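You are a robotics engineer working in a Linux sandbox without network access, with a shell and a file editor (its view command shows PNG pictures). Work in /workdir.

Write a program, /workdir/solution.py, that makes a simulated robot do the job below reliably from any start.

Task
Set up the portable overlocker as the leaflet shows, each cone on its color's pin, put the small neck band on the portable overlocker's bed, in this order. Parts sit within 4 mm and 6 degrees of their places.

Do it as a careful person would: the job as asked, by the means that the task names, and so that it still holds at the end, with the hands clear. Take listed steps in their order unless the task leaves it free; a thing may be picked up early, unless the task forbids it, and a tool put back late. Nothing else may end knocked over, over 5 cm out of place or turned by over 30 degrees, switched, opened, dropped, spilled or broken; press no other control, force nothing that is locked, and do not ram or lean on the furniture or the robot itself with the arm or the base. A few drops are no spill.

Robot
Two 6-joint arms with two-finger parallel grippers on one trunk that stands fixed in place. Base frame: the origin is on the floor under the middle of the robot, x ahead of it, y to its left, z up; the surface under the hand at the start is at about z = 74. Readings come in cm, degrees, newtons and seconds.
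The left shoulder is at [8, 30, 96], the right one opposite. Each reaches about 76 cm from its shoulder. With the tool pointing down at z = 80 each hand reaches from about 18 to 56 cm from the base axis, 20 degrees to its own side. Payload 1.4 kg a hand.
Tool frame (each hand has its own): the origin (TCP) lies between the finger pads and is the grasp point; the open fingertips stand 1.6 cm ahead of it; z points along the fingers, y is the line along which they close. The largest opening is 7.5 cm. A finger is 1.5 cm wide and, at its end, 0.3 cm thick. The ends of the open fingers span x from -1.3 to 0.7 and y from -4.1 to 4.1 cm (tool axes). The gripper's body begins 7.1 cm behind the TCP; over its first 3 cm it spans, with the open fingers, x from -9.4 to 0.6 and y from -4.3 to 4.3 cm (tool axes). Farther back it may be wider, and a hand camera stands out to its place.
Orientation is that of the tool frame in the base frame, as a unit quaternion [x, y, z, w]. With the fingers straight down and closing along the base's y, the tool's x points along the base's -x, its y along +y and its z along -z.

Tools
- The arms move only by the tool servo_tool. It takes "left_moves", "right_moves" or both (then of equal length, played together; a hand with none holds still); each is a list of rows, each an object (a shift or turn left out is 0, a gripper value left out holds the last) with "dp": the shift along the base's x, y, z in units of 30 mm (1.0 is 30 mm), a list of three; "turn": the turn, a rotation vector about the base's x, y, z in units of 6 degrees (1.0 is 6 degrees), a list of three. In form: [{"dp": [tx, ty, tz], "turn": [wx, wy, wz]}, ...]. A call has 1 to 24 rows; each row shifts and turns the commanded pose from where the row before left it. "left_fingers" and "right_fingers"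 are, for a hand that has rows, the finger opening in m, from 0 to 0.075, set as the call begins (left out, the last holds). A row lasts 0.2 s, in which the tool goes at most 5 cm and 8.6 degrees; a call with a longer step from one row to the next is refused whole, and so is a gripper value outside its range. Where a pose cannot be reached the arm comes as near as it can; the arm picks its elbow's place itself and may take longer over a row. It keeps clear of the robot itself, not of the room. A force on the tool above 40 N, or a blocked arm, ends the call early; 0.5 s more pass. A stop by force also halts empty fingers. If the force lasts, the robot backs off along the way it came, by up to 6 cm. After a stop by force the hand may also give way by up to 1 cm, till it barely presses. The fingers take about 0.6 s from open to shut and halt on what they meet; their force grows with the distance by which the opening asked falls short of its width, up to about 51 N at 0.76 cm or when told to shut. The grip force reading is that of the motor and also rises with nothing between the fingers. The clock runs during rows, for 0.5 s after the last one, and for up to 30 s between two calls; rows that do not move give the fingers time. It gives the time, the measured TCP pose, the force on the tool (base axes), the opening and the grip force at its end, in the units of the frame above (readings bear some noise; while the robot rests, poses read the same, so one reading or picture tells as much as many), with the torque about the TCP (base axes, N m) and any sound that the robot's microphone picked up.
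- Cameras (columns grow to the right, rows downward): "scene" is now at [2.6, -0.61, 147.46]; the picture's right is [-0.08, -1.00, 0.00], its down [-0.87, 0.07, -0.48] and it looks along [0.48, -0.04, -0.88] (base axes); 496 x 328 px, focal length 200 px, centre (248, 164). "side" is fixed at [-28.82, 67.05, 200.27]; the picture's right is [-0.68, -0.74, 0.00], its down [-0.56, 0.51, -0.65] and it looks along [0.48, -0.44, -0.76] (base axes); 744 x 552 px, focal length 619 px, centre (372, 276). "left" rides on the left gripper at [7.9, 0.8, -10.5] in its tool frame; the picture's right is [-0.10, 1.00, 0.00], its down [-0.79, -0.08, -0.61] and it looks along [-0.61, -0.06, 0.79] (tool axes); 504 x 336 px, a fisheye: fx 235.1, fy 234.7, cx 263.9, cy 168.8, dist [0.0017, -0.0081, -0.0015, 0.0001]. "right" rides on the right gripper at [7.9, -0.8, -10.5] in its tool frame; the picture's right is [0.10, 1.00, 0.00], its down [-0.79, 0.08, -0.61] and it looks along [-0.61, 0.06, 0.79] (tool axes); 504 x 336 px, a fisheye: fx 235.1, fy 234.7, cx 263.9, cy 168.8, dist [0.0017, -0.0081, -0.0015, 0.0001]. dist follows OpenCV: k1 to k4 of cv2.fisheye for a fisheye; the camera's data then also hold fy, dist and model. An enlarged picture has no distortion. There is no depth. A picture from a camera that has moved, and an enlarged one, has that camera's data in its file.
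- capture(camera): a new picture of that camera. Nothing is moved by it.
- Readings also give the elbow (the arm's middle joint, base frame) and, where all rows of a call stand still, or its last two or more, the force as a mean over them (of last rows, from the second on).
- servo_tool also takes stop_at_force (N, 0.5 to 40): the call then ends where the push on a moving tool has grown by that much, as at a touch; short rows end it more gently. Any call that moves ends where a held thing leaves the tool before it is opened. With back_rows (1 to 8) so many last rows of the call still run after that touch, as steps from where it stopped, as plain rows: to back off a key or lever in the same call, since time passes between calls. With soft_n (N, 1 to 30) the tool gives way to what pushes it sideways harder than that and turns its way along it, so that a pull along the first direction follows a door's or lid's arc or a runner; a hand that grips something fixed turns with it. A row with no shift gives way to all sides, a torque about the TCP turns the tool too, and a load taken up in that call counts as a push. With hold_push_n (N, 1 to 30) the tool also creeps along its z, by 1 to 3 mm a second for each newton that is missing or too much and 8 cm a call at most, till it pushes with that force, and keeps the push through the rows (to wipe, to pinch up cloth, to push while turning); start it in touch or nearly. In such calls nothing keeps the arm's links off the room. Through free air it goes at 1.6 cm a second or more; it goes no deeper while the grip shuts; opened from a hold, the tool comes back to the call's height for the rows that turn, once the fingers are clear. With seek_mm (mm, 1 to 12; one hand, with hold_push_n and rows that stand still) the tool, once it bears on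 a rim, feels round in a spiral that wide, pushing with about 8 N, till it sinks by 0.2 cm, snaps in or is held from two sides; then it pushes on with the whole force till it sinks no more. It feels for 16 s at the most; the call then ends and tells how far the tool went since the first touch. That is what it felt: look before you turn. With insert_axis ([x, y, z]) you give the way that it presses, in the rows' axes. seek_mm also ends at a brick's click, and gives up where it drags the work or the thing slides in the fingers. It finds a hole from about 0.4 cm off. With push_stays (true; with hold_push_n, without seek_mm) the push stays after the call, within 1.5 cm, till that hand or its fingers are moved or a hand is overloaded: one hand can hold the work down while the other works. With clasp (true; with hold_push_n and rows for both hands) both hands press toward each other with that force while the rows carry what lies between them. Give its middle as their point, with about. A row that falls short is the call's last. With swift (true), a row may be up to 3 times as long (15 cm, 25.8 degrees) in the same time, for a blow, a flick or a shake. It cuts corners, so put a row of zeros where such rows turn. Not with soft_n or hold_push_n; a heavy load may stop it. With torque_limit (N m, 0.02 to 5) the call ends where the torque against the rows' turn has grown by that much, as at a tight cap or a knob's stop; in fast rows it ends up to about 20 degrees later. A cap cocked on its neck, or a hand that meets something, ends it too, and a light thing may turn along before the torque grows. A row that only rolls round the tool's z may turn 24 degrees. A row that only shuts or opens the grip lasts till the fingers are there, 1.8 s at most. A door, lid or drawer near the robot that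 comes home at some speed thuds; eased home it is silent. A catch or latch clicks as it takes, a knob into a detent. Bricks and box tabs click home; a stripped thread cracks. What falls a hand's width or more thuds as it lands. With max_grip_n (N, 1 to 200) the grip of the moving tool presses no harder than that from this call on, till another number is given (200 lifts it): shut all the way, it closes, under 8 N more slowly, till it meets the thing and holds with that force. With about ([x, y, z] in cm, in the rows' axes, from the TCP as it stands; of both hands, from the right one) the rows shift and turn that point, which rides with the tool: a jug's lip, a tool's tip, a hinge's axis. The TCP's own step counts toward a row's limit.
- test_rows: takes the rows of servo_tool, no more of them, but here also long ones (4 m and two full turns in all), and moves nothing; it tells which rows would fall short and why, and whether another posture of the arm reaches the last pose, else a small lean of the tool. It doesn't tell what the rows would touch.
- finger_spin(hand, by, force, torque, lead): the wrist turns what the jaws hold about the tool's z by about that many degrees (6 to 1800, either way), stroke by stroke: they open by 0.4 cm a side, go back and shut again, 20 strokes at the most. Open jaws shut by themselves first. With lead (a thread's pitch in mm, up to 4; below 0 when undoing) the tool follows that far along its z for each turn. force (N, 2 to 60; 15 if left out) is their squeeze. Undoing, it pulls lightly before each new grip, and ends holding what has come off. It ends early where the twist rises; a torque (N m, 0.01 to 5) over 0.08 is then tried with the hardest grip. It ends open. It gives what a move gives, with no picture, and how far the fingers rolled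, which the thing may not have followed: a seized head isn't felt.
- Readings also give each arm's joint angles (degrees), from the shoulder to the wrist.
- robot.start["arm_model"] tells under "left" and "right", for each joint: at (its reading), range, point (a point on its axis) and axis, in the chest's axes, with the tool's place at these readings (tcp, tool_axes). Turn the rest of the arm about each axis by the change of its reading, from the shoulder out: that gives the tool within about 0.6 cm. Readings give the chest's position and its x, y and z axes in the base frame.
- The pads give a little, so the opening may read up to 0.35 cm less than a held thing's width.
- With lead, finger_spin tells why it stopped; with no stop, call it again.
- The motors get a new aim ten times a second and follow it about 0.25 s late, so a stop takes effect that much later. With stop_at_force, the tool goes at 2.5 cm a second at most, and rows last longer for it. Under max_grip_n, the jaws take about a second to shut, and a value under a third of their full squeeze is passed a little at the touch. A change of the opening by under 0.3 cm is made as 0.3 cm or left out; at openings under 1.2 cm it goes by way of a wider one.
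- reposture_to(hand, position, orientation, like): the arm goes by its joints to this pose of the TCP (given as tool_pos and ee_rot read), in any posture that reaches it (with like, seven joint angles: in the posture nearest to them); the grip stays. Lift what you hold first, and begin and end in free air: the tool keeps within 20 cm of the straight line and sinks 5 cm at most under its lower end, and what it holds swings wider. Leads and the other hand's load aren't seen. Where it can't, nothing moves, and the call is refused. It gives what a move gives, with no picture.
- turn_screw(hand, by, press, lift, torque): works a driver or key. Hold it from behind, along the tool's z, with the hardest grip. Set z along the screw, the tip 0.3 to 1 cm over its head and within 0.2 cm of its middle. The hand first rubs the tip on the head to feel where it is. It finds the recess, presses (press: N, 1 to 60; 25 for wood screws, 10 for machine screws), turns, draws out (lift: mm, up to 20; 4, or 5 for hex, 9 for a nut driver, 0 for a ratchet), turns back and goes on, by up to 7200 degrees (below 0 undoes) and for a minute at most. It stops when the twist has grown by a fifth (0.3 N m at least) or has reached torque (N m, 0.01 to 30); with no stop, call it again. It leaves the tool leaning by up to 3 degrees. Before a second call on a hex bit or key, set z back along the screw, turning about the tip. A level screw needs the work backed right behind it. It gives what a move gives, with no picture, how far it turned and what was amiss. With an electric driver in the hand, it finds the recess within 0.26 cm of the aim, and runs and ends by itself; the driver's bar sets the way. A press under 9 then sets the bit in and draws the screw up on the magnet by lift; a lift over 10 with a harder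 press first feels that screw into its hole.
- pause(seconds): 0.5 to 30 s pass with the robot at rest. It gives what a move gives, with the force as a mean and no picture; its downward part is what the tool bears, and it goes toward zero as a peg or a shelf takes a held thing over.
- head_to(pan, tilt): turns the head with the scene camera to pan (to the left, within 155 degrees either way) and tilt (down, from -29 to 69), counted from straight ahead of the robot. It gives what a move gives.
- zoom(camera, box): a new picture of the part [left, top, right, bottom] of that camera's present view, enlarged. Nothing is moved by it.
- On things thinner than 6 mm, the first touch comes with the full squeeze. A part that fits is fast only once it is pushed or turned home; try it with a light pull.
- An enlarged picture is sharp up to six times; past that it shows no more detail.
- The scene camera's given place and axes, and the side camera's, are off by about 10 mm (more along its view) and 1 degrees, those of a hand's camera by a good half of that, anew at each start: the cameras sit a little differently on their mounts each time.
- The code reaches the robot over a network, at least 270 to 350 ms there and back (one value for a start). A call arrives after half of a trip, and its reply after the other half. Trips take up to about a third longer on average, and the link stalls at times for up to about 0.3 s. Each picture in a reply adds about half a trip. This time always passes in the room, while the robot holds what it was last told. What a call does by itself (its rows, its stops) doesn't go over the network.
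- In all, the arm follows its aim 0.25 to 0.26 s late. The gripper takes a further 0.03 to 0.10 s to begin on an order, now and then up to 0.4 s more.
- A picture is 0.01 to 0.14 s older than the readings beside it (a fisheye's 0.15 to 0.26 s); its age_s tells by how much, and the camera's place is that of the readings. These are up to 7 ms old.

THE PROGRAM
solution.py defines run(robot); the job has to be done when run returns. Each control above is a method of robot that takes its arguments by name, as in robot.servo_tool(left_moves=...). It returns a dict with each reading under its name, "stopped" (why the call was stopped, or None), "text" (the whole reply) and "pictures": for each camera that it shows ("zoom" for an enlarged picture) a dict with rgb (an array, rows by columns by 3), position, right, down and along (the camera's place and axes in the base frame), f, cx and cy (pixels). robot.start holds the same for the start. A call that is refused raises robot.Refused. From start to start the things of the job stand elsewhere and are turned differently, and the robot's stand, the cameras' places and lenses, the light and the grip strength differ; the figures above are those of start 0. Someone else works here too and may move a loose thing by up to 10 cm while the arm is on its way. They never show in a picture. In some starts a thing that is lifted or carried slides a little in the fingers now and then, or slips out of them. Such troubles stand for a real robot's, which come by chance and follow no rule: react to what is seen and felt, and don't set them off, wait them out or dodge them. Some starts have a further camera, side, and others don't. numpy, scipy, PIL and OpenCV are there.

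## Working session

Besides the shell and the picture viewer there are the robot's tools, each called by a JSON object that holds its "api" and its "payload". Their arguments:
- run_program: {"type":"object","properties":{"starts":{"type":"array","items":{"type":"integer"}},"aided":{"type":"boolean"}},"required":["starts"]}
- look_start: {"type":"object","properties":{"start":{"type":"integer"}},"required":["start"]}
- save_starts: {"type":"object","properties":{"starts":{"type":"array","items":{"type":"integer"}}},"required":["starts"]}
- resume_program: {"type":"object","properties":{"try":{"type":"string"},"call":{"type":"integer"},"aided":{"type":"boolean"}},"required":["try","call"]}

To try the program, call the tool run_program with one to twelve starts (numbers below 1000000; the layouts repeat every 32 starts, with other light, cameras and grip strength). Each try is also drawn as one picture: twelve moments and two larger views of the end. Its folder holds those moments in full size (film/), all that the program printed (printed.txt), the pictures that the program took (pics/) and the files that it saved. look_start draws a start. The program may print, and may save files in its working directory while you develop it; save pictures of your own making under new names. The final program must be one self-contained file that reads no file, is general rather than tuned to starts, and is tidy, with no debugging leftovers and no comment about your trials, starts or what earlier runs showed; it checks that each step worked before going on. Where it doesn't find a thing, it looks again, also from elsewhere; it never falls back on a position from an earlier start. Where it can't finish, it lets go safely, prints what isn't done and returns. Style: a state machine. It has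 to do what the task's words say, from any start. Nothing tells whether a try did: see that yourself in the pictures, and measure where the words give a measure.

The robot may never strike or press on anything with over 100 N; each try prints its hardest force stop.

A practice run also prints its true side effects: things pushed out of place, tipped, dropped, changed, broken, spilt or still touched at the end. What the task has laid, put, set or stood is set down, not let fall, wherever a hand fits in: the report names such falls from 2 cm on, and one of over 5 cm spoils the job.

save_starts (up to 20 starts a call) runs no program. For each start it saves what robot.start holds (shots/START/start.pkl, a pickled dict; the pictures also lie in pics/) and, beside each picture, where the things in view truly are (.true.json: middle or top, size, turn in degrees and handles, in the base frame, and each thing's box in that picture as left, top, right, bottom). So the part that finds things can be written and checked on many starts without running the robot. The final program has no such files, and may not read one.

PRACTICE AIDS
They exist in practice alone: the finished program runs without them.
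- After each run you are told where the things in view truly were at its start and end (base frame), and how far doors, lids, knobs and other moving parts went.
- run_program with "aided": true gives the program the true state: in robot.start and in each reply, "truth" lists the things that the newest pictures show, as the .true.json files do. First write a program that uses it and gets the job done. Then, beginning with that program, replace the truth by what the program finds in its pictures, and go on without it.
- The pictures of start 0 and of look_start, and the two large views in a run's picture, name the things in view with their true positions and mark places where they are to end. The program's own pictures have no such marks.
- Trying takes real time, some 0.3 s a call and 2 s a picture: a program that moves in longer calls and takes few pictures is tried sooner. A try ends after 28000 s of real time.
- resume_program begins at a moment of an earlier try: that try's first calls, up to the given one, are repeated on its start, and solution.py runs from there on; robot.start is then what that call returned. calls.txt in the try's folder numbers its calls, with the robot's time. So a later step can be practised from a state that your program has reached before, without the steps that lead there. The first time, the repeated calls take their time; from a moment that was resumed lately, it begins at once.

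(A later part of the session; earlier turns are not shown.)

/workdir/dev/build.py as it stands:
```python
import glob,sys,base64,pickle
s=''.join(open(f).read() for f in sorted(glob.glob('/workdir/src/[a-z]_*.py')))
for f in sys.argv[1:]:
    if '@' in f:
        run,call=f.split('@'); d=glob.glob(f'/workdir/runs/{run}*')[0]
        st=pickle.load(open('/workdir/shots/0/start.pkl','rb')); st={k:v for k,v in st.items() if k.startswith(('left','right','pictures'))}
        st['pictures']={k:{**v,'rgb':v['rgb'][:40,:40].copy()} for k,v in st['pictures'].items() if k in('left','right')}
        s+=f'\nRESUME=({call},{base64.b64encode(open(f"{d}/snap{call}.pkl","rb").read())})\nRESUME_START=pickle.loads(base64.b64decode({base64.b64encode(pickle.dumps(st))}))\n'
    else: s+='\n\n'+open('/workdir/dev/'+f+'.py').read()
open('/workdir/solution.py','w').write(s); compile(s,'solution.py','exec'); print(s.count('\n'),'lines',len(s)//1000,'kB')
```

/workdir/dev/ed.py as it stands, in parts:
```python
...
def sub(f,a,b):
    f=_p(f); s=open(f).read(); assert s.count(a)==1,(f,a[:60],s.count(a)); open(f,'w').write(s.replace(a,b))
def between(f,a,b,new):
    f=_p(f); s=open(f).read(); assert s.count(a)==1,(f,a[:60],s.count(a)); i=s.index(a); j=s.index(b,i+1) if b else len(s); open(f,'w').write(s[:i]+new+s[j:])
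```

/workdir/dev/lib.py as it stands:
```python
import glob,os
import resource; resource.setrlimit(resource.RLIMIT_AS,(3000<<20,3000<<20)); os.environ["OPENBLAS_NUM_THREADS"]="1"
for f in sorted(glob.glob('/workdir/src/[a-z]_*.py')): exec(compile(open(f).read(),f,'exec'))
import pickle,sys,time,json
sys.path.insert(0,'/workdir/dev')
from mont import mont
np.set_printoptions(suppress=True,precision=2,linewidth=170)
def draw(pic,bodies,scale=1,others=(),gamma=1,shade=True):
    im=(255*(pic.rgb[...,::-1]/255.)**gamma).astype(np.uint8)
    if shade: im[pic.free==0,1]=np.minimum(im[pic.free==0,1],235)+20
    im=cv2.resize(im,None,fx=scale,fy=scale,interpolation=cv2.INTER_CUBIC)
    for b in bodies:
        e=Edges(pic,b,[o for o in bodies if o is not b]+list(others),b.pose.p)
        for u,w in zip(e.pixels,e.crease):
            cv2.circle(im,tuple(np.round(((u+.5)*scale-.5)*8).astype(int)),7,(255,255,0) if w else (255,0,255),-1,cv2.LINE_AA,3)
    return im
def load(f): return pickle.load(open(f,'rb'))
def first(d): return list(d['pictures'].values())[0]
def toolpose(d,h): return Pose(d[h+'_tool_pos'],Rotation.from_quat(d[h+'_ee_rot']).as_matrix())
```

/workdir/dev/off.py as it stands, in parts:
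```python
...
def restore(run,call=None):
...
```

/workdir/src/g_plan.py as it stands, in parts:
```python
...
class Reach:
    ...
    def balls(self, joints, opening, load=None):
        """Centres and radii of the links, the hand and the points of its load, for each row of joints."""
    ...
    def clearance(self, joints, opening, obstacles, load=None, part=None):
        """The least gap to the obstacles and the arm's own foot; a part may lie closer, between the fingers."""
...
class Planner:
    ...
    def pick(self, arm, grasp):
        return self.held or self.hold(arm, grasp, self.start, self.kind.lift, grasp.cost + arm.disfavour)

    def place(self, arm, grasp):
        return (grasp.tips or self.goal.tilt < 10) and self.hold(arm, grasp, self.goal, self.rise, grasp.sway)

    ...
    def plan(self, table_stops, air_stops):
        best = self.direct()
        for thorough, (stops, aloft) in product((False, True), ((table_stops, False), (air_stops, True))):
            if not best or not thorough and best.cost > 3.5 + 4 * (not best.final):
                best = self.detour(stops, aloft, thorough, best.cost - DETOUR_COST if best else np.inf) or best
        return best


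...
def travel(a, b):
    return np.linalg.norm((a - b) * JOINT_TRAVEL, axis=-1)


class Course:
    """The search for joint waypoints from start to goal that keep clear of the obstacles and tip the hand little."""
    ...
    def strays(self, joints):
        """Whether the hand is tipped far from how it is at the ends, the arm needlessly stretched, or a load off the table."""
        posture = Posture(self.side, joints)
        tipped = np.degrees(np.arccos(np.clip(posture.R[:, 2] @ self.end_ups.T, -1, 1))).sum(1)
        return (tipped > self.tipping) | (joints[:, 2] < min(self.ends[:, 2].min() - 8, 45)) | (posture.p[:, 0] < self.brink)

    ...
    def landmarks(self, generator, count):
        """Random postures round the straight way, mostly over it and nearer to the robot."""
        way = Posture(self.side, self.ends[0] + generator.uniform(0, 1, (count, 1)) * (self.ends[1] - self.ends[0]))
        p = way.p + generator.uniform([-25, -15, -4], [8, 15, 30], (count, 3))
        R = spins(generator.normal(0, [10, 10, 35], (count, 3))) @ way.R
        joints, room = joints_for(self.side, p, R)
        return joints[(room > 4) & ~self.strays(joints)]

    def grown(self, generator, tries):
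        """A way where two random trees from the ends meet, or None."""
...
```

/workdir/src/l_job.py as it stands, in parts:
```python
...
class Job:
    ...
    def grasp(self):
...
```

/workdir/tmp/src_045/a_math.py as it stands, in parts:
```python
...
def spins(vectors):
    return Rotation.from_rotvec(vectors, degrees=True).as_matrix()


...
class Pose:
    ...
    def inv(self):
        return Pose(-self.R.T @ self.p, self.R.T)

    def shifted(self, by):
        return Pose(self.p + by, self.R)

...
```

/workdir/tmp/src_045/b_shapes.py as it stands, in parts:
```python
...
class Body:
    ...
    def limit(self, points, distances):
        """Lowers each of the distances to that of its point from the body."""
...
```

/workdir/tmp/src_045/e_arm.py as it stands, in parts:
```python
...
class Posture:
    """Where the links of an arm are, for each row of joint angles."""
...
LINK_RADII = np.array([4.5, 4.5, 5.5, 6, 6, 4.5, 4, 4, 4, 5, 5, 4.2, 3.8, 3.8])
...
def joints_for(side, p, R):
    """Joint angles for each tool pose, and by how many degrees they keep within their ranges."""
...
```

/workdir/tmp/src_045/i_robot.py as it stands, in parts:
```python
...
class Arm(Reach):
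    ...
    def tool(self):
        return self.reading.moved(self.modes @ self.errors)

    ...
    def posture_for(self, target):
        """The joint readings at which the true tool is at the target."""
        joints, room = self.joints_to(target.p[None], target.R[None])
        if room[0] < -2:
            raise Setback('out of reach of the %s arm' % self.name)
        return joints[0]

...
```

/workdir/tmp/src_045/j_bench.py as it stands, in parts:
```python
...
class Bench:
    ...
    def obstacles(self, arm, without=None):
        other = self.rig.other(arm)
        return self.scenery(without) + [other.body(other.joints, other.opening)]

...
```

```bash
cd /workdir && cat src/g_plan.py
```

```text
# --------------------------------------------------------------------------- planning

FAR = 3.0  # clearance beyond this counts for nothing


class Reach:
    """One arm's geometry: its true tool pose is its reading plus error modes whose sizes are learnt on the way."""

    def __init__(self, side):
        self.side, self.disfavour = side, 0.0  # the extra cost of an arm that has had setbacks with the present part
        count = Posture(side, np.zeros(6)).error_modes().shape[-1]
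        self.errors, self.doubt = np.r_[USUAL_SAG, np.zeros(count - 2)], np.eye(count)

    def true_poses(self, posture):
        twists = posture.error_modes() @ self.errors
        return posture.p + twists[:, :3], spins(twists[:, 3:]) @ posture.R

    def joints_to(self, p, R):
        """The joint readings at which the tool truly has these poses, and their room to their limits."""
        joints, room = joints_for(self.side, p, R)
        for _ in range(2):
            twists = Posture(self.side, joints).error_modes() @ self.errors
            joints, room = joints_for(self.side, p - twists[:, :3], spins(-twists[:, 3:]) @ R)
        return joints, room

    def balls(self, joints, opening, load=None):
        """Centres and radii of the links, the hand and the points of its load, for each row of joints."""
        posture = Posture(self.side, joints)
        p, R = self.true_poses(posture)
        hand = hand_balls(self.side, round(opening, 1))
        if load is not None:
            hand = np.vstack([hand, np.c_[load, np.zeros(len(load))]])
        centres = p[:, None] + hand[:, :3] @ R.transpose(0, 2, 1)
        return np.concatenate([posture.link_balls(), centres], 1), np.r_[LINK_RADII, hand[:, 3]]

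    def body(self, joints, opening):
        """The arm as an obstacle to the other one."""
        centres, radii = self.balls(joints, opening)
        chosen = radii > 0.35
        return Body([Balls(centres[0, chosen], radii[chosen] + 1.0)])

    def clearance(self, joints, opening, obstacles, load=None, part=None):
        """The least gap to the obstacles and the arm's own foot; a part may lie closer, between the fingers."""
        centres, radii = self.balls(joints, opening, load)
        posture = Posture(self.side, joints)
        points, sizes = centres.reshape(-1, 3), np.tile(radii, len(centres))
        distances = sizes + FAR
        for body in obstacles:
            body.limit(points, distances)
        if part is not None:
            own = sizes + FAR
            part.limit(points, own)
            distances = np.minimum(distances, own + np.where(sizes < 0.7, 0.5, 0))
        gaps = (distances - sizes).reshape(len(centres), -1).min(1)
        foot = np.tile(arm_base(self.side), (len(centres), 1, 1))
        own = np.concatenate([foot, foot - 7 * Z, centres[:, :3]], 1)
        hand = np.arange(len(radii)) >= len(LINK_RADII) - 4
        apart = np.linalg.norm(centres[:, hand, None] - own[:, None], axis=-1) - radii[hand, None] - 6.0
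        radius = ((posture.wrist - arm_base(self.side)) * posture.outward).sum(1)
        return np.min([gaps, apart.min((1, 2)), radius - 9], axis=0)


class Site:
    """A tool pose at a part, with the way by which the open hand comes or leaves."""

    def __init__(self, tool, way, cost):
        self.tool, self.way, self.cost = tool, way, cost


APPROACH = 7.0


def best_site(reach, kind, grasp, pose, rise, obstacles):
    """The best way to have the grasp on a part at this pose, such that it can rise by so much in the hand."""
    frames = pose.R @ kind.symmetries
    p, R = pose.p + frames @ grasp.pose.p, frames @ grasp.pose.R
    if joints_for(reach.side, p, R)[1].max() < -8:
        return None
    joints, room = reach.joints_to(p, R)
    raised, raised_room = reach.joints_to(p + rise * Z, R)
    room = np.minimum(room, raised_room)
    keep = np.flatnonzero(room > 1)
    if not len(keep):
        return None
    part = kind.body.at(pose)
    gap = reach.clearance(joints[keep], grasp.opening, obstacles, part=part)
    keep, gap = keep[gap > 0.1], gap[gap > 0.1]
    if not len(keep):
        return None
    p, R, joints, raised, room = p[keep], R[keep], joints[keep], raised[keep], room[keep]
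    for share in (0.3, 0.65, 1.0):
        gap = np.minimum(gap, reach.clearance(joints + share * (raised - joints), grasp.width, obstacles) - 0.2 * share)
    best = None
    for way in (-R[:, :, 2], unit(Z - R[:, :, 2]), np.tile(Z, (len(p), 1))):
        away, away_room = reach.joints_to(p + APPROACH * way, R)
        least = gap
        for share in (0.15, 0.35, 0.65, 1.0):
            along = reach.joints_to(p + share * APPROACH * way, R)[0]
            least = np.minimum(least, reach.clearance(along, grasp.opening, obstacles, part=part) - 0.3 * share)
        slack = np.minimum(room, away_room)
        cost = (3 * ramp(least, 1.3, 0.1) ** 2 + 0.3 * ramp(least, FAR, 0) + 2 * ramp(slack, 14, 1) ** 2
                + 0.6 * (joints[:, 4] / 80) ** 2 + 0.3 * (joints[:, 5] / 110) ** 2)
        cost[(least < 0.1) | (slack < 1)] = np.inf
        k = cost.argmin()
        if cost[k] < (best.cost if best else np.inf):
            best = Site(Pose(p[k], R[k]), APPROACH * way[k], cost[k])
    return best


class Hold:
    """An arm's grasp on a part at one site; without a site the part is in the hand already."""

    def __init__(self, arm, grasp, site, cost):
        self.arm, self.grasp, self.site, self.cost = arm, grasp, site, cost

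    def body(self):
        """The arm as it stands at the site."""
        joints = self.arm.joints_to(self.site.tool.p[None], self.site.tool.R[None])[0]
        return self.arm.body(joints, self.grasp.opening)


class Leg:
    """What is done in one grasp: the part is taken by the pick and brought to the target, at the place.

    The target is its seat, a spot on the table, or a pose in the air where the taker takes it over.
    """

    def __init__(self, pick, target, place, cost, final=False, taker=None):
        self.arm, self.grasp, self.pick = pick.arm, pick.grasp, pick.site
        self.target, self.place, self.cost, self.final, self.taker = target, place, cost, final, taker


class Planner:
    """Plans how a part gets from where it is to its seat, over which it needs room to rise."""

    def __init__(self, arms, kind, start, goal, rise, obstacles, held=None):
        self.arms, self.kind, self.obstacles, self.held = arms, kind, obstacles, held
        self.start, self.goal, self.rise = start, goal, rise
        self.options = [(arm, grasp) for grasp in sorted(kind.grasps, key=lambda g: g.cost) for arm in arms]
        self.pick, self.place = lru_cache(None)(self.pick), lru_cache(None)(self.place)

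    def hold(self, arm, grasp, pose, rise, cost, others=()):
        site = best_site(arm, self.kind, grasp, pose, rise, [*self.obstacles, *others])
        return site and Hold(arm, grasp, site, cost + site.cost)

    def pick(self, arm, grasp):
        return self.held or self.hold(arm, grasp, self.start, self.kind.lift, grasp.cost + arm.disfavour)

    def place(self, arm, grasp):
        return (grasp.tips or self.goal.tilt < 10) and self.hold(arm, grasp, self.goal, self.rise, grasp.sway)

    def direct(self):
        best = None
        for arm, grasp in [(self.held.arm, self.held.grasp)] if self.held else self.options:
            bound = best.cost if best else np.inf
            pick = grasp.cost + grasp.sway < bound and self.pick(arm, grasp)
            place = pick and pick.cost + grasp.sway < bound and self.place(arm, grasp)
            if place and pick.cost + place.cost < bound:
                best = Leg(pick, self.goal, place.site, pick.cost + place.cost, final=True)
        return best

    def few(self, thorough, find, extra):
        """The cheapest few holds of each arm at each width, with grasps that differ."""
        chosen, (count, apart) = [], (20, 8) if thorough else (5, 17)
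        for hold in sorted(filter(None, (find(*option) for option in self.options)), key=lambda h: h.cost + extra(h)):
            own = [h.grasp.pose for h in chosen if h.arm is hold.arm and h.grasp.width == hold.grasp.width]
            if len(own) < count and all(norm(hold.grasp.pose.twist_to(pose) * [6, 6, 6, 1, 1, 1]) > apart for pose in own):
                chosen.append(Hold(hold.arm, hold.grasp, hold.site, hold.cost + extra(hold)))
        return chosen

    def cheapest(self, holds, pose, rise, bound, others=()):
        """The best of these holds that also serves at the pose, and how it does, if cheaper than bound."""
        best = None
        for hold in holds:
            there = hold.cost < bound and self.hold(hold.arm, hold.grasp, pose, rise, hold.cost, others)
            if there and there.cost < bound:
                best, bound = (hold, there), there.cost
        return best or (None, None)

    def detour(self, stops, aloft, thorough, bound):
        """The first leg of the best plan with a change of grasp at one of the stops, if cheaper than bound.

        A thorough search tries more holds, and in the air lets the taker choose first.
        """
        picks = [self.held] if self.held else self.few(thorough, self.pick, lambda hold: 0)
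        places = self.few(thorough, self.place, lambda hold: hold.grasp.cost)
        best, rise = None, 0.0 if aloft else self.kind.lift
        for stop, taker in product(stops, self.arms):
            takes = [hold for hold in places if hold.arm is taker]
            gives = [hold for hold in picks if not (aloft and hold.arm is taker)]
            if not takes or not gives:
                continue
            first = thorough and aloft and self.cheapest(takes, stop, rise, bound)[1]
            pick, down = self.cheapest(gives, stop, rise, bound - takes[0].cost, [first.body()] if first else [])
            up = down and self.cheapest(takes, self.kind.settled(stop), rise, bound - down.cost,
                                        [down.body()] if aloft else [])[1]
            if up and aloft:
                down = self.hold(pick.arm, pick.grasp, stop, rise, pick.cost, [up.body()])
            if up and down and down.cost + up.cost < bound:
                bound = down.cost + up.cost
                best = Leg(pick, stop, down.site, bound + DETOUR_COST, taker=up if aloft else None)
        return best

    def plan(self, table_stops, air_stops):
        best = self.direct()
        for thorough, (stops, aloft) in product((False, True), ((table_stops, False), (air_stops, True))):
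            if not best or not thorough and best.cost > 3.5 + 4 * (not best.final):
                best = self.detour(stops, aloft, thorough, best.cost - DETOUR_COST if best else np.inf) or best
        return best


DETOUR_COST = 1.0
JOINT_TRAVEL = np.array([0.7, 0.7, 0.6, 0.4, 0.3, 0.2])  # roughly the hand's way in cm per degree
PATH_MARGIN = 2.0
OVER_TABLE = 27.0  # from this x on, a load is carried well inside the table's front edge


def travel(a, b):
    return np.linalg.norm((a - b) * JOINT_TRAVEL, axis=-1)


class Course:
    """The search for joint waypoints from start to goal that keep clear of the obstacles and tip the hand little."""

    def __init__(self, reach, start, goal, opening, obstacles, load):
        self.side, self.ends, self.margin = reach.side, np.array([start, goal]), PATH_MARGIN
        self.clearance = lambda joints: reach.clearance(joints, opening, obstacles, load)
        ends = Posture(self.side, self.ends)
        self.end_gaps, self.end_ups = self.clearance(self.ends), ends.R[:, 2]
        self.brink = -np.inf if load is None else min(ends.p[:, 0].min() - 1, OVER_TABLE)
        self.tipping = angle_between(*self.end_ups) + (110 if load is None else 60)

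    def strays(self, joints):
        """Whether the hand is tipped far from how it is at the ends, the arm needlessly stretched, or a load off the table."""
        posture = Posture(self.side, joints)
        tipped = np.degrees(np.arccos(np.clip(posture.R[:, 2] @ self.end_ups.T, -1, 1))).sum(1)
        return (tipped > self.tipping) | (joints[:, 2] < min(self.ends[:, 2].min() - 8, 45)) | (posture.p[:, 0] < self.brink)

    def free_share(self, a, b):
        """How much of the way from a to b is clear; near the ends less room has to do."""
        count = int(travel(a, b)) + 1
        joints = a + np.outer(np.arange(1, count + 1) / count, b - a)
        needed = (self.end_gaps + 0.12 * travel(joints[:, None], self.ends)).min(1) - 0.15
        blocked = (self.clearance(joints) < np.minimum(needed, self.margin)) | self.strays(joints)
        return blocked.argmax() / count if blocked.any() else 1.0

    def passable(self, a, b):
        return self.free_share(a, b) == 1

    def arches(self):
        """Ways that go up, across and down, the shortest first."""
        ends, paths = Posture(self.side, self.ends), []
        for rise, back, level in product((4, 8, 13, 19, 26, 34), (0, 8), (0, 1)):
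            heights = rise + level * (ends.p[:, 2].max() - ends.p[:, 2])
            shifts = np.outer(heights, Z) - back * ends.outward
            (low, low_room), (high, room) = (joints_for(self.side, ends.p + k * shifts, ends.R) for k in (0.4, 1))
            if min(*low_room, *room) > 3:
                paths.append(np.array([self.ends[0], low[0], high[0], high[1], low[1], self.ends[1]]))
        return sorted(paths, key=lambda path: travel(path[1:], path[:-1]).sum())

    def landmarks(self, generator, count):
        """Random postures round the straight way, mostly over it and nearer to the robot."""
        way = Posture(self.side, self.ends[0] + generator.uniform(0, 1, (count, 1)) * (self.ends[1] - self.ends[0]))
        p = way.p + generator.uniform([-25, -15, -4], [8, 15, 30], (count, 3))
        R = spins(generator.normal(0, [10, 10, 35], (count, 3))) @ way.R
        joints, room = joints_for(self.side, p, R)
        return joints[(room > 4) & ~self.strays(joints)]

    def grown(self, generator, tries):
        """A way where two random trees from the ends meet, or None."""
        trees = [[[end]] for end in self.ends]
        for turn, target in enumerate(self.landmarks(generator, 4 * tries)[:tries]):
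            joined = []
            for tree in trees[::1 if turn % 2 else -1]:
                branch = tree[travel(np.array([path[-1] for path in tree]), target).argmin()]
                share = self.free_share(branch[-1], target)
                target = branch[-1] + (1 if share == 1 else 0.7 * share) * (target - branch[-1])
                if travel(branch[-1], target) < 1 and share < 1:
                    break
                tree.append(branch + [target])
                joined.append(share == 1)
            if joined[1:] == [True]:
                return trees[0][-1] + trees[1][-1][-2::-1]
        return None

    def shortened(self, path, generator, tries):
        path = list(path)
        for _ in range(tries):
            if len(path) > 2:
                i, j = np.sort(generator.choice(len(path) - 1, 2, replace=False))
                a, b = (path[k] + np.clip(generator.uniform(-0.5, 1.5), 0, 1) * (path[k + 1] - path[k]) for k in (i, j))
                if self.passable(a, b):
                    path = path[:i + 1] + [a, b] + path[j + 1:]
                    path = path[:1] + [q for p, q in zip(path, path[1:]) if travel(p, q) > 1e-6]
        return path

    def find(self, generator, margin):
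        self.margin = margin
        for path in [self.ends, *self.arches()]:
            if all(self.passable(path[k], path[k + 1]) for k in np.argsort(-travel(path[1:], path[:-1]))):
                return list(path)
        for share, self.brink in ((1.4, self.brink), (0.9, self.brink), (1.2, -np.inf), (0.5, -np.inf)):
            self.margin = share * margin
            path = self.grown(generator, 700)
            if path is not None:
                return self.shortened(path, generator, 120)
        return None
```

```bash
cd /workdir && cat tmp/rrt.py && cat dev/off.py && cat src/i_robot.py
```

```text
import sys; A=sys.argv[1:]; sys.argv=sys.argv[:1]
exec(open('/workdir/dev/off.py').read())
run,call=A[0].split('@'); job=restore(run,int(call)); job.plan()
l,part,arm=job.leg,job.part,job.leg.arm
grip=l.pick.tool.inv()@part.pose; rise=job.step.rise if l.final else 0 if l.taker else part.kind.lift
a,b=arm.posture_for(l.pick.tool.shifted(part.kind.lift*Z)),arm.posture_for(l.place.tool.shifted(rise*Z))
print(a.round(),b.round())
c=Course(arm,a,b,l.grasp.width,job.hands.obstacles(arm,part),grip(part.kind.skin)); g=np.random.default_rng(1)
print('brink',c.brink,c.end_gaps)
for m in (2.8,1.8,1.0):
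    c.margin=m; L=c.landmarks(g,1200)[:200]
    print(m,len(L),[np.round(np.percentile([c.free_share(e,t)*travel(e,t) for t in L],[50,90,99]),1) for e in c.ends])
    for k in range(3):
        t=time.time(); p=c.grown(g,700); print('  ',p is not None,round(time.time()-t,1))
# offline: restore a snapshot as a Job without robot
exec(open('/workdir/dev/lib.py').read())
import io
def restore(run,call=None):
    d=glob.glob(f'/workdir/runs/{run}')[0]; st=load('/workdir/shots/0/start.pkl')
    class Fake:
        start=st
        class Refused(Exception): pass
    job=Job(Fake); kinds=[s.kind for s in job.steps]
    class U(pickle.Unpickler):
        def persistent_load(s,k): return Fake if k=='robot' else kinds[k]
        def find_class(s,m,n): return globals()[n] if n in globals() and not m.startswith(('numpy','scipy','builtins','copyreg')) else super().find_class(m,n)
    job.__dict__.update(U(open(f'{d}/snap{call}.pkl','rb')).load())
    for s in job.steps:
        if not hasattr(s,'rise'): s.rise=s.mouth-s.drop+1.8
    for a in job.arms: a.__dict__.setdefault('disfavour',0.)
    return job
def snaps(run): return sorted(int(f.split('snap')[-1][:-4]) for f in glob.glob(f'/workdir/runs/{run}/snap*'))
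def dsc(s): return s and f'{s.cost:.1f}(t{angle_between(s.tool.R[:,2],-Z):.0f} h{heading(s.tool.R[:,2]):.0f})'
def course(job,arm,a,b,opening,part=None,grip=None):
    t=time.time(); c=Course(arm,a,b,opening,job.hands.obstacles(arm,part),part and grip(part.kind.skin)); p=c.find(job.hands.generator,2.)
    if p is None: return f'NONE {time.time()-t:.1f}s gaps {c.end_gaps}'
    p=np.array(p); fine=np.vstack([np.linspace(u,v,10) for u,v in zip(p,p[1:])]); P=Posture(arm.side,fine)
    return f'{len(p)}pt {travel(p[1:],p[:-1]).sum():.0f}/{travel(a,b):.0f} x{P.p[:,0].min():.0f} z{P.p[:,2].max():.0f} {time.time()-t:.1f}s'
def rehearse(job):
    t=time.time()
    try: job.plan()
    except Setback as e: return f'{e} {time.time()-t:.0f}s'
    l,part,arm=job.leg,job.part,job.leg.arm
    s=f"{job.step.name[-7:]} {l.cost:.1f} {arm.name[0]} w{l.grasp.width} {dsc(l.pick)} {dsc(l.place)} {'' if l.final else 'air' if l.taker else 'table'} {time.time()-t:.0f}s"
    if l.pick:
        grip=l.pick.tool.inv()@part.pose; rise=job.step.rise if l.final else 0 if l.taker else part.kind.lift
        s+=' | '+course(job,arm,arm.joints,arm.posture_for(l.pick.tool.shifted(l.pick.way)),l.grasp.opening)
        s+=' | '+course(job,arm,arm.posture_for(l.pick.tool.shifted(part.kind.lift*Z)),arm.posture_for(l.place.tool.shifted(rise*Z)),l.grasp.width,part,grip)
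    return s
if __name__=='__main__' and len(sys.argv)>1:
    for a in sys.argv[1:]:
        run,calls=(a.split('@')+[''])[:2]
        for c in map(int,calls.split(',')) if calls else snaps(run): print(run[9:],c,rehearse(restore(run,c)),flush=True)


# --------------------------------------------------------------------------- driving the robot

STILL = {'dp': [0, 0, 0]}
MAX_ROWS = 24
GUARD = 25  # N; a force that the joints' friction does not feign
CREEP = 0.04  # cm a row for each newton of push
PANORAMA_SCALE = 3


class Setback(Exception):
    """A step did not work as planned."""


def row_of(twist):
    return {'dp': [float(v) / 3 for v in twist[:3]], 'turn': [float(v) / 6 for v in twist[3:]]}


def exposed_like(whole, tile):
    """The pixels of an enlarged picture, made as bright as they are in the whole one."""
    rgb, scale = np.asarray(tile['rgb'], np.float32), tile['f'] / whole.f[0]
    warp = np.c_[scale * np.eye(2), np.array([tile['cx'], tile['cy']]) - 0.5 - scale * whole.c]
    model = cv2.warpAffine(whole.image, warp, rgb.shape[1::-1], borderMode=cv2.BORDER_REPLICATE)
    wanted, present = (cv2.GaussianBlur(image.mean(2), (0, 0), 25) + 1 for image in (model, rgb))
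    return np.clip(rgb * (wanted / present)[..., None], 0, 255).astype(np.uint8)


class Arm(Reach):
    """An arm with its gripper and camera."""

    def __init__(self, rig, name, side):
        super().__init__(side)
        self.rig, self.name, self.joints = rig, name, None
        self.note(rig.robot.start)
        self.mount = self.given_mount = self.reading.inv() @ Picture(rig.robot.start['pictures'][name]).given
        self.white, self.calibrated = None, False
        self.exit = None  # the pose to which the hand draws back from close quarters

    def note(self, reply):
        """Takes over the readings; what was learnt of the last posture fades as the arm leaves it."""
        turn = Rotation.from_quat(reply[self.name + '_ee_rot']).as_matrix()
        self.reading = Pose(reply[self.name + '_tool_pos'], turn)
        self.opening, self.force = reply[self.name + '_opening'], np.array(reply[self.name + '_force'])
        before, self.joints = self.joints, joints_for(self.side, self.reading.p, self.reading.R)[0][0]
        if before is not None and norm(self.joints - before) > 0.15:
            fading = np.ones(len(self.errors))
            fading[-6:] = 0.97 * np.exp(-norm(self.joints - before) / 30)
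            self.errors = self.errors * fading
            self.doubt = self.doubt * np.outer(fading, fading) + np.diag(1 - fading ** 2)

    @property
    def modes(self):
        return Posture(self.side, self.joints).error_modes()[0]

    @property
    def tool(self):
        return self.reading.moved(self.modes @ self.errors)

    def bodies(self):
        """The hand, and the links with the camera, where they are now."""
        centres, radii = self.balls(self.joints, self.opening)
        chosen = np.r_[:len(LINK_RADII), -5:0]
        return [Body(hand_shapes(round(self.opening, 1)), self.tool), Body([Balls(centres[0, chosen], radii[chosen])])]

    def send(self, rows, opening=None, **options):
        if opening is not None:
            options[self.name + '_fingers'] = float(np.clip(opening, 0, MAX_OPENING)) / 100
        return self.rig.call('servo_tool', **{self.name + '_moves': rows}, **options)

    def fingers(self, opening, **options):
        return self.send([STILL] * 3, opening, **options)

    def follow(self, path, speed):
        """Runs along joint waypoints at about speed cm a row, slower at ends and bends; tells if the hand arrived."""
        fine = np.vstack([a + np.outer(np.arange(50) / 50, b - a) for a, b in zip(path, path[1:])] + [path[-1]])
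        posture = Posture(self.side, fine)
        turns = np.linalg.norm(spin_of(posture.R[1:] @ posture.R[:-1].transpose(0, 2, 1)), axis=1)
        shifts, bending = np.linalg.norm(np.diff(posture.p, axis=0), axis=1), np.abs(np.diff(fine[:, :3], axis=0)).max(1)
        steps = np.max([shifts, turns / 2, bending / 1.8], axis=0) / speed
        done = np.cumsum(steps) - steps / 2
        legs = np.diff(posture.p[::50], axis=0)
        bends = [done[50 * k] for k in range(1, len(legs)) if angle_between(legs[k - 1], legs[k]) > 40]
        steps = steps / np.clip(np.sqrt(np.abs(done[:, None] - [0, *bends, steps.sum()]).min(1) / 1.5), 0.35, 1)
        clock = np.r_[0, np.cumsum(steps)]
        ticks = np.linspace(0, clock[-1], int(clock[-1]) + 2)[1:]
        posture = Posture(self.side, np.array([np.interp(ticks, clock, column) for column in fine.T]).T)
        poses = [Pose(p, R) for p, R in zip(posture.p, posture.R)]
        for batch in np.array_split(np.arange(len(poses)), -(-len(poses) // MAX_ROWS)):
            stops = [self.reading] + [poses[k] for k in batch]
            reply = self.send([row_of(a.twist_to(b)) for a, b in zip(stops, stops[1:])])
            miss = self.reading.twist_to(stops[-1])
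            if reply['stopped'] or norm(miss[:3]) > 1.5 or norm(miss[3:]) > 4:
                return False
        return True

    def posture_for(self, target):
        """The joint readings at which the true tool is at the target."""
        joints, room = self.joints_to(target.p[None], target.R[None])
        if room[0] < -2:
            raise Setback('out of reach of the %s arm' % self.name)
        return joints[0]

    def twist_to(self, target):
        """The change of the reading that brings the true tool to the target."""
        posture = Posture(self.side, self.posture_for(target))
        return self.reading.twist_to(Pose(posture.p[0], posture.R[0]))

    def glide(self, target, speed=1.5, **options):
        """Goes straight to the target at speed cm a row."""
        twist = self.twist_to(target)
        count = min(int(max(norm(twist[:3]), norm(twist[3:]) / 2.5) / speed) + 1, MAX_ROWS)
        return self.send([row_of(twist / count)] * count, **options)

    def settle(self, target):
        """Glides to the target, and again while the hand lies off; tells if it got there."""
        for _ in range(3):
            if self.glide(target, stop_at_force=GUARD)['stopped']:
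                return False
            if norm(self.tool.p - target.p) < 0.2:
                break
        return norm(self.tool.p - target.p) < 0.7

    def creep(self, depth, push):
        """Sinks till the hand bears on something with this push, or by about depth."""
        floor, sunk = self.tool.p[2] - depth, np.inf
        while sunk > 0.1 and self.tool.p[2] > floor:
            before = self.tool.p[2]
            count = int(np.clip((before - floor) / (CREEP * push), 6, MAX_ROWS))
            self.send([STILL] * count, hold_push_n=push, insert_axis=[0, 0, -1])
            sunk = before - self.tool.p[2]

    def picture(self):
        """A picture of the hand's camera, taken when the arm has come to rest."""
        place = self.reading(self.given_mount.p)
        for _ in range(4):
            picture = Picture(self.rig.call('capture', camera=self.name)['pictures'][self.name], self.white)
            if norm(picture.given.p - place) < 0.08:
                break
            place = picture.given.p
            self.rig.call('pause', seconds=0.5)
        picture.blockers = [self.bodies()[0], *self.rig.other(self).bodies()]
        self.place(picture)
        return picture

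    def close_up(self, picture, point, half):
        """An enlargement round a point of the picture that was just taken."""
        centre = np.clip(picture.project(point), half, np.array(picture.free.shape[::-1]) - half)
        enlarged = Picture(self.rig.enlarged(self.name, centre - half, 2 * half), picture.white)
        enlarged.blockers = list(picture.blockers)
        self.place(enlarged)
        return enlarged

    def place(self, picture):
        """Gives a picture that was taken in the present posture its true place."""
        picture.pose = (picture.given @ self.given_mount.inv()).moved(self.modes @ self.errors) @ self.mount
        picture.blockers[0] = self.bodies()[0]

    def find_mount(self, picture):
        """Finds from the fingers' outline where the camera truly sits; tells how well that fitted."""
        picture.pose, blockers, picture.blockers = self.given_mount, picture.blockers, []
        fit = fit_pose(Body(finger_edges(self.opening)), [picture], spread(0.55, 0.4), pivot=self.given_mount.p)
        picture.blockers = blockers
        return fit.quality, fit.pose.inv() @ self.given_mount

    def learn(self, picture, landmark, others):
        """Corrects the error modes by how a body of known place lies in the hand's picture; a poor fit widens the doubt."""
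        modes, tool, best, needed = self.modes, self.tool, None, 0.3
        for doubt in (self.doubt, self.doubt + 0.08 * np.eye(len(self.doubt))):
            span = modes @ doubt @ modes.T
            unsure = np.trace(span[:3, :3]) > 0.15 or np.trace(span[3:, 3:]) > 0.8
            fit = fit_pose(landmark, [picture], span, others, tool.p, search=unsure)
            if fit.quality > needed and fit.agreed > (35 if unsure else 25):
                best = fit, doubt, span
            if fit.quality > 0.6:
                break
            needed = max(fit.quality + 0.1, 0.35)
        if not best:
            return 0.0
        fit, doubt, span = best
        link = doubt @ modes.T
        self.errors = self.errors + link @ np.linalg.solve(span, tool.twist_to(landmark.pose @ fit.pose.inv() @ tool))
        self.doubt = doubt - link @ fit.information @ np.linalg.solve(np.eye(6) + span @ fit.information, link.T)
        self.place(picture)
        return fit.quality


class Rig:
    """The robot's arms and its scene camera."""

    def __init__(self, robot):
        self.robot = robot
        self.arms = [Arm(self, 'left', 1), Arm(self, 'right', -1)]
        self.askew = Pose()  # the scene camera's true pose in its given one
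        self.view = None  # its last whole picture

    def other(self, arm):
        return self.arms[arm is self.arms[0]]

    def call(self, control, **arguments):
        reply = getattr(self.robot, control)(**arguments)
        if 'left_tool_pos' in reply:
            for arm in self.arms:
                arm.note(reply)
        return reply

    def enlarged(self, camera, corner, size):
        return self.call('zoom', camera=camera, box=[float(v) for v in np.r_[corner, corner + size]])['pictures']['zoom']

    def place(self, picture):
        """Gives a picture of the scene camera its true place, and the arms that stand in its way."""
        picture.pose = picture.given @ self.askew
        picture.blockers = [body for arm in self.arms for body in arm.bodies()]
        return picture

    def close_up(self, point):
        """The scene camera's sharpest picture round a point."""
        size = np.array(self.view.free.shape[::-1])
        corner = np.clip(self.view.project(point) - size / 12, 0, size * 5 / 6)
        return self.place(Picture(self.enlarged('scene', corner, size / 6)))

    def panorama(self, points):
        """One sharp picture of the scene camera that holds these points, put together from enlarged ones."""
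        whole = self.view = self.place(Picture(self.call('capture', camera='scene')['pictures']['scene']))
        pixels, size = whole.project(points), np.array(whole.free.shape[::-1])
        low, high = np.clip(pixels.min(0), 0, size), np.clip(pixels.max(0), 0, size)
        tile = size / PANORAMA_SCALE
        counts = np.clip(np.ceil((high - low) / tile - 0.1), 1, PANORAMA_SCALE).astype(int)
        corner = np.clip((low + high - counts * tile) / 2, 0, size - counts * tile)
        tiles = [[self.enlarged('scene', corner + tile * (column, row), tile) for column in range(counts[0])]
                 for row in range(counts[1])]
        rgb = np.vstack([np.hstack([exposed_like(whole, t) for t in row]) for row in tiles])
        return self.place(Picture({**tiles[0][0], 'rgb': rgb}))
```

```bash
cd /workdir && cat > tmp/e1.py <<'EOF'
exec(open('/workdir/dev/ed.py').read())
between('g_plan','    def landmarks(self','    def grown(self','''    def landmarks(self, generator, count):
        """Random postures round the straight way, mostly over it and nearer to the robot; some lie close to its ends."""
        shares = generator.uniform(-0.3, 1.3, (count, 1))
        way = Posture(self.side, self.ends[0] + np.clip(shares, 0, 1) * (self.ends[1] - self.ends[0]))
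        scale = np.where(np.abs(shares - 0.5) > 0.5, generator.uniform(0.1, 0.7, (count, 1)), 1)
        p = way.p + scale * generator.uniform([-25, -15, -4], [12, 15, 30], (count, 3))
        R = spins(scale * generator.normal(0, [10, 10, 35], (count, 3))) @ way.R
        joints, room = joints_for(self.side, p, R)
        return joints[(room > 4) & ~self.strays(joints)]

''')
EOF
cat dev/ed.py; python tmp/e1.py; sed -n '/def landmarks/,/def grown/p' src/g_plan.py; python dev/build.py dbg; (python tmp/rrt.py 046_start108@139 & python tmp/rrt.py 046_start100@50 > tmp/o2.txt; wait; cat tmp/o2.txt)
```

```text
def _p(f): return '/workdir/'+f if '/' in f else f'/workdir/src/{f}.py'
def sub(f,a,b):
    f=_p(f); s=open(f).read(); assert s.count(a)==1,(f,a[:60],s.count(a)); open(f,'w').write(s.replace(a,b))
def between(f,a,b,new):
    f=_p(f); s=open(f).read(); assert s.count(a)==1,(f,a[:60],s.count(a)); i=s.index(a); j=s.index(b,i+1) if b else len(s); open(f,'w').write(s[:i]+new+s[j:])
    def landmarks(self, generator, count):
        """Random postures round the straight way, mostly over it and nearer to the robot; some lie close to its ends."""
        shares = generator.uniform(-0.3, 1.3, (count, 1))
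        way = Posture(self.side, self.ends[0] + np.clip(shares, 0, 1) * (self.ends[1] - self.ends[0]))
        scale = np.where(np.abs(shares - 0.5) > 0.5, generator.uniform(0.1, 0.7, (count, 1)), 1)
        p = way.p + scale * generator.uniform([-25, -15, -4], [12, 15, 30], (count, 3))
        R = spins(scale * generator.normal(0, [10, 10, 35], (count, 3))) @ way.R
        joints, room = joints_for(self.side, p, R)
        return joints[(room > 4) & ~self.strays(joints)]

    def grown(self, generator, tries):
2808 lines 142 kB
[-61.  52.  68.  59.  25.  89.] [ -1.  76.  31.  42.  38. -18.]
brink 25.454948110732825 [1.71 0.83]
2.8 200 [array([ 0. ,  5.2, 39.6]), array([0., 0., 1.])]
   False 6.2
   True 4.0
   False 6.5
1.8 200 [array([ 0. ,  6.9, 41.5]), array([0., 1., 3.])]
   False 5.9
   False 6.3
   False 5.8
1.0 200 [array([ 1. , 18.9, 53.2]), array([0. , 0.9, 1. ])]
   True 2.2
   True 2.4
   True 1.8
[-14.  30.  96.  35.  -3. -11.] [ 28. -10. 138.  43. -17. -60.]
brink 23.788483377320315 [2.24 0.12]
2.8 200 [array([ 3. , 16.7, 32. ]), array([0. , 0. , 0.9])]
   False 5.2
   False 6.5
   False 5.4
1.8 200 [array([ 8. , 26.1, 36.5]), array([0., 0., 1.])]
   False 6.3
   True 4.2
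   False 6.1
1.0 200 [array([ 9.8, 21.9, 41.9]), array([0., 0., 0.])]
   False 6.2
   True 5.5
   False 6.2
```

```bash
cd /workdir && cat > tmp/rrt2.py <<'EOF'
import sys; A=sys.argv[1:]; sys.argv=sys.argv[:1]
exec(open('/workdir/dev/off.py').read())
run,call=A[0].split('@'); job=restore(run,int(call)); job.plan()
l,part,arm=job.leg,job.part,job.leg.arm
grip=l.pick.tool.inv()@part.pose; rise=job.step.rise if l.final else 0 if l.taker else part.kind.lift
a,b=arm.posture_for(l.pick.tool.shifted(part.kind.lift*Z)),arm.posture_for(l.place.tool.shifted(rise*Z))
obs=job.hands.obstacles(arm,part)
c=Course(arm,a,b,l.grasp.width,obs,grip(part.kind.skin)); g=np.random.default_rng(1)
print(job.step.name,l.final,Posture(arm.side,c.ends).p.round(1))
for e in c.ends:
    cen,rad=arm.balls(e[None],l.grasp.width,grip(part.kind.skin))
    d=np.full(len(rad),9.)+rad
    for o in obs: o.limit(cen[0],d)
    k=(d-rad).argmin(); print('gap',(d-rad)[k].round(2),'ball',k,'of',len(rad),len(LINK_RADII),rad[k],cen[0,k].round(1),'total',c.clearance(e[None]))
    P=Posture(arm.side,e[None])
    for n,v in dict(up=Z,back=-P.R[0,:,2],inw=-P.outward[0],out=P.outward[0],l=np.cross(Z,P.outward[0]),r=-np.cross(Z,P.outward[0])).items():
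        j,room=joints_for(arm.side,P.p+np.outer([1,2,4,8,12],v),np.tile(P.R,(5,1,1)))
        print('  ',n,c.clearance(j).round(1),room.round(),c.strays(j).astype(int),travel(j,e).round(1))
EOF
(python tmp/rrt2.py 046_start108@139 & python tmp/rrt2.py 046_start100@50 > tmp/o2.txt; wait; cat tmp/o2.txt)
```

```text
trim catcher True [[ 26.5 -13.1  81. ]
 [ 64.8  17.9  81.4]]
gap 1.71 ball 160 of 199 14 0.0 [ 27.9 -10.5  78.1] total [1.71]
   up [2.1 2.6 3.  3.  3. ] [27. 25. 22. 13.  3.] [0 0 0 0 0] [ 1.1  2.2  4.5 10.1 17.8]
   back [1.8 2.  3.  2.7 3. ] [27. 25. 21. 13.  2.] [0 0 0 0 0] [ 1.1  2.3  4.7 10.3 18. ]
   inw [ 2.2  1.9  1.  -0.4 -2.3] [29. 29. 29. 29. 29.] [0 0 1 1 1] [ 3.4  6.6 12.4 22.6 31.7]
   out [ 1.3  0.9  0.  -0.2 -0.2] [  27.   24.   17.  -78. -211.] [0 0 0 1 1] [ 3.7  7.8 18.  39.1 39.3]
   l [ 1.   0.3 -0.6 -0.5 -0.5] [28. 26. 24. 19. 13.] [0 0 0 0 0] [ 1.   2.   4.1  8.8 14.6]
   r [ 2.4  1.8  0.1 -3.4 -6.5] [30. 30. 31. 33. 34.] [0 1 1 1 1] [ 1.   1.9  3.7  7.2 10.9]
gap 0.83 ball 167 of 199 14 0.0 [60.9  9.5 84.1] total [0.83]
   up [0.7 0.8 0.7 1.6 1.1] [ 10.   6.  -3. -28. -63.] [0 0 1 1 1] [ 1.2  2.6  7.3 12.7 14.1]
   back [ 0.3 -0.1 -0.8  0.2 -0.3] [21. 24. 28. 33. 36.] [0 0 0 0 0] [ 2.8  5.2  9.  14.6 18.6]
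   inw [-0.2 -1.2 -3.2 -3.5 -3.6] [28. 36. 46. 46. 46.] [0 0 0 0 0] [ 8.  13.7 22.5 35.8 46.4]
   out [1.3 1.3 1.3 1.2 1. ] [ -18.  -49. -114. -251. -397.] [1 1 1 1 1] [12.7 12.7 12.8 12.9 12.9]
   l [0.8 0.8 0.8 0.1 1.5] [ 10.   7.  -2. -27. -63.] [0 0 1 1 1] [ 1.3  3.   8.  14.8 16.8]
   r [ 0.5 -0.5 -2.5 -4.3 -4.3] [15. 17. 18. 13. -1.] [0 0 0 0 1] [ 1.1  2.1  3.7  6.4 11. ]
bed extension True [[ 47.1 -40.5  85.2]
 [ 24.8 -18.3  87.3]]
gap 2.24 ball 201 of 215 14 0.0 [ 45.9 -41.4  77.6] total [2.24]
   up [2.3 2.5 3.  3.  3. ] [51. 49. 45. 37. 28.] [0 0 0 0 0] [ 1.2  2.4  5.  10.4 16.6]
   back [2.2 2.4 3.  3.  3. ] [52. 50. 47. 40. 33.] [0 0 0 0 0] [ 1.2  2.3  4.6  9.  13.4]
   inw [2.3 2.7 3.  2.9 2.3] [54. 56. 54. 46. 38.] [0 0 0 0 0] [ 2.4  4.7  9.2 17.7 25.8]
   out [2.  1.9 1.6 0.6 0.2] [52. 51. 48. 41. 25.] [0 0 0 0 1] [ 2.5  5.  10.4 23.  41.9]
   l [ 3.   2.5  1.3  1.2 -1.8] [53. 53. 53. 53. 51.] [0 0 0 0 0] [ 1.   2.   4.1  8.3 12.7]
   r [ 1.2  0.3 -0.  -0.8 -3.6] [53. 53. 53. 51. 49.] [0 0 0 0 0] [ 1.   2.1  4.1  8.4 12.9]
gap 0.12 ball 165 of 215 14 0.0 [26.6 -7.3 83. ] total [0.12]
   up [0.2 0.2 0.3 3.  3. ] [23. 23. 23. 23. 16.] [0 0 0 0 0] [ 1.6  3.2  6.4 12.6 19. ]
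   back [0.2 0.2 0.2 3.  3. ] [23. 22. 22. 21. 14.] [0 0 0 0 0] [ 1.8  3.5  6.9 13.5 20.1]
   inw [ 1.   1.9  2.  -1.3 -4.5] [21. 19. 15.  7. -1.] [0 1 1 1 1] [ 2.1  4.1  8.4 17.5 27.5]
   out [-0.7 -1.5 -3.3 -3.3 -3.3] [25. 27. 31. 39. 44.] [0 0 0 0 0] [ 2.   4.1  8.1 16.1 24.3]
   l [ 0.7  1.2  1.8  1.8 -0.1] [23. 23. 24. 26. 29.] [0 0 1 1 1] [ 2.   4.   7.8 15.2 22.1]
   r [-0.4 -0.8 -1.7 -3.4 -3.5] [23. 23. 24. 26. 27.] [0 0 0 0 0] [ 2.   4.   8.  15.9 23.4]
```

```bash
cd /workdir && cat > tmp/e1.py <<'EOF'
exec(open('/workdir/dev/ed.py').read())
sub('g_plan','''    def grown(self, generator, tries):
        """A way where two random trees from the ends meet, or None."""
        trees = [[[end]] for end in self.ends]
''','''    def sprouts(self, end, gap):
        """The first branches from an end: straight up, as far as the room there stays as it is."""
        posture = Posture(self.side, end)
        joints, room = joints_for(self.side, posture.p + np.outer(np.arange(1, 11), Z), np.tile(posture.R, (10, 1, 1)))
        clear = np.logical_and.accumulate((room > 2) & (self.clearance(joints) > min(gap, self.margin) - 0.15))
        rising = [end, *joints[clear][1::2]]
        return [rising[:k + 1] for k in range(len(rising))]

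    def grown(self, generator, tries):
        """A way where two random trees from the ends meet, or None."""
        trees = [self.sprouts(end, gap) for end, gap in zip(self.ends, self.end_gaps)]
''')
EOF
python tmp/e1.py; python dev/build.py dbg; (python tmp/rrt.py 046_start108@139 & python tmp/rrt.py 046_start100@50 > tmp/o2.txt; wait; cat tmp/o2.txt)
```

```text
2816 lines 143 kB
[-61.  52.  68.  59.  25.  89.] [ -1.  76.  31.  42.  38. -18.]
brink 25.454948110732825 [1.71 0.83]
2.8 200 [array([ 0. ,  5.2, 39.6]), array([0., 0., 1.])]
   False 6.1
   True 4.0
   False 6.4
1.8 200 [array([ 0. ,  6.9, 41.5]), array([0., 1., 3.])]
   False 6.3
   False 6.1
   False 5.8
1.0 200 [array([ 1. , 18.9, 53.2]), array([0. , 0.9, 1. ])]
   True 5.0
   True 2.7
   True 2.0
[-14.  30.  96.  35.  -3. -11.] [ 28. -10. 138.  43. -17. -60.]
brink 23.788483377320315 [2.24 0.12]
2.8 200 [array([ 3. , 16.7, 32. ]), array([0. , 0. , 0.9])]
   False 4.5
   True 2.6
   False 4.5
1.8 200 [array([ 8. , 26.1, 36.5]), array([0., 0., 1.])]
   True 1.6
   True 2.3
   True 1.9
1.0 200 [array([ 9.8, 21.9, 41.9]), array([0., 0., 0.])]
   True 2.5
   True 2.9
   True 3.5
```

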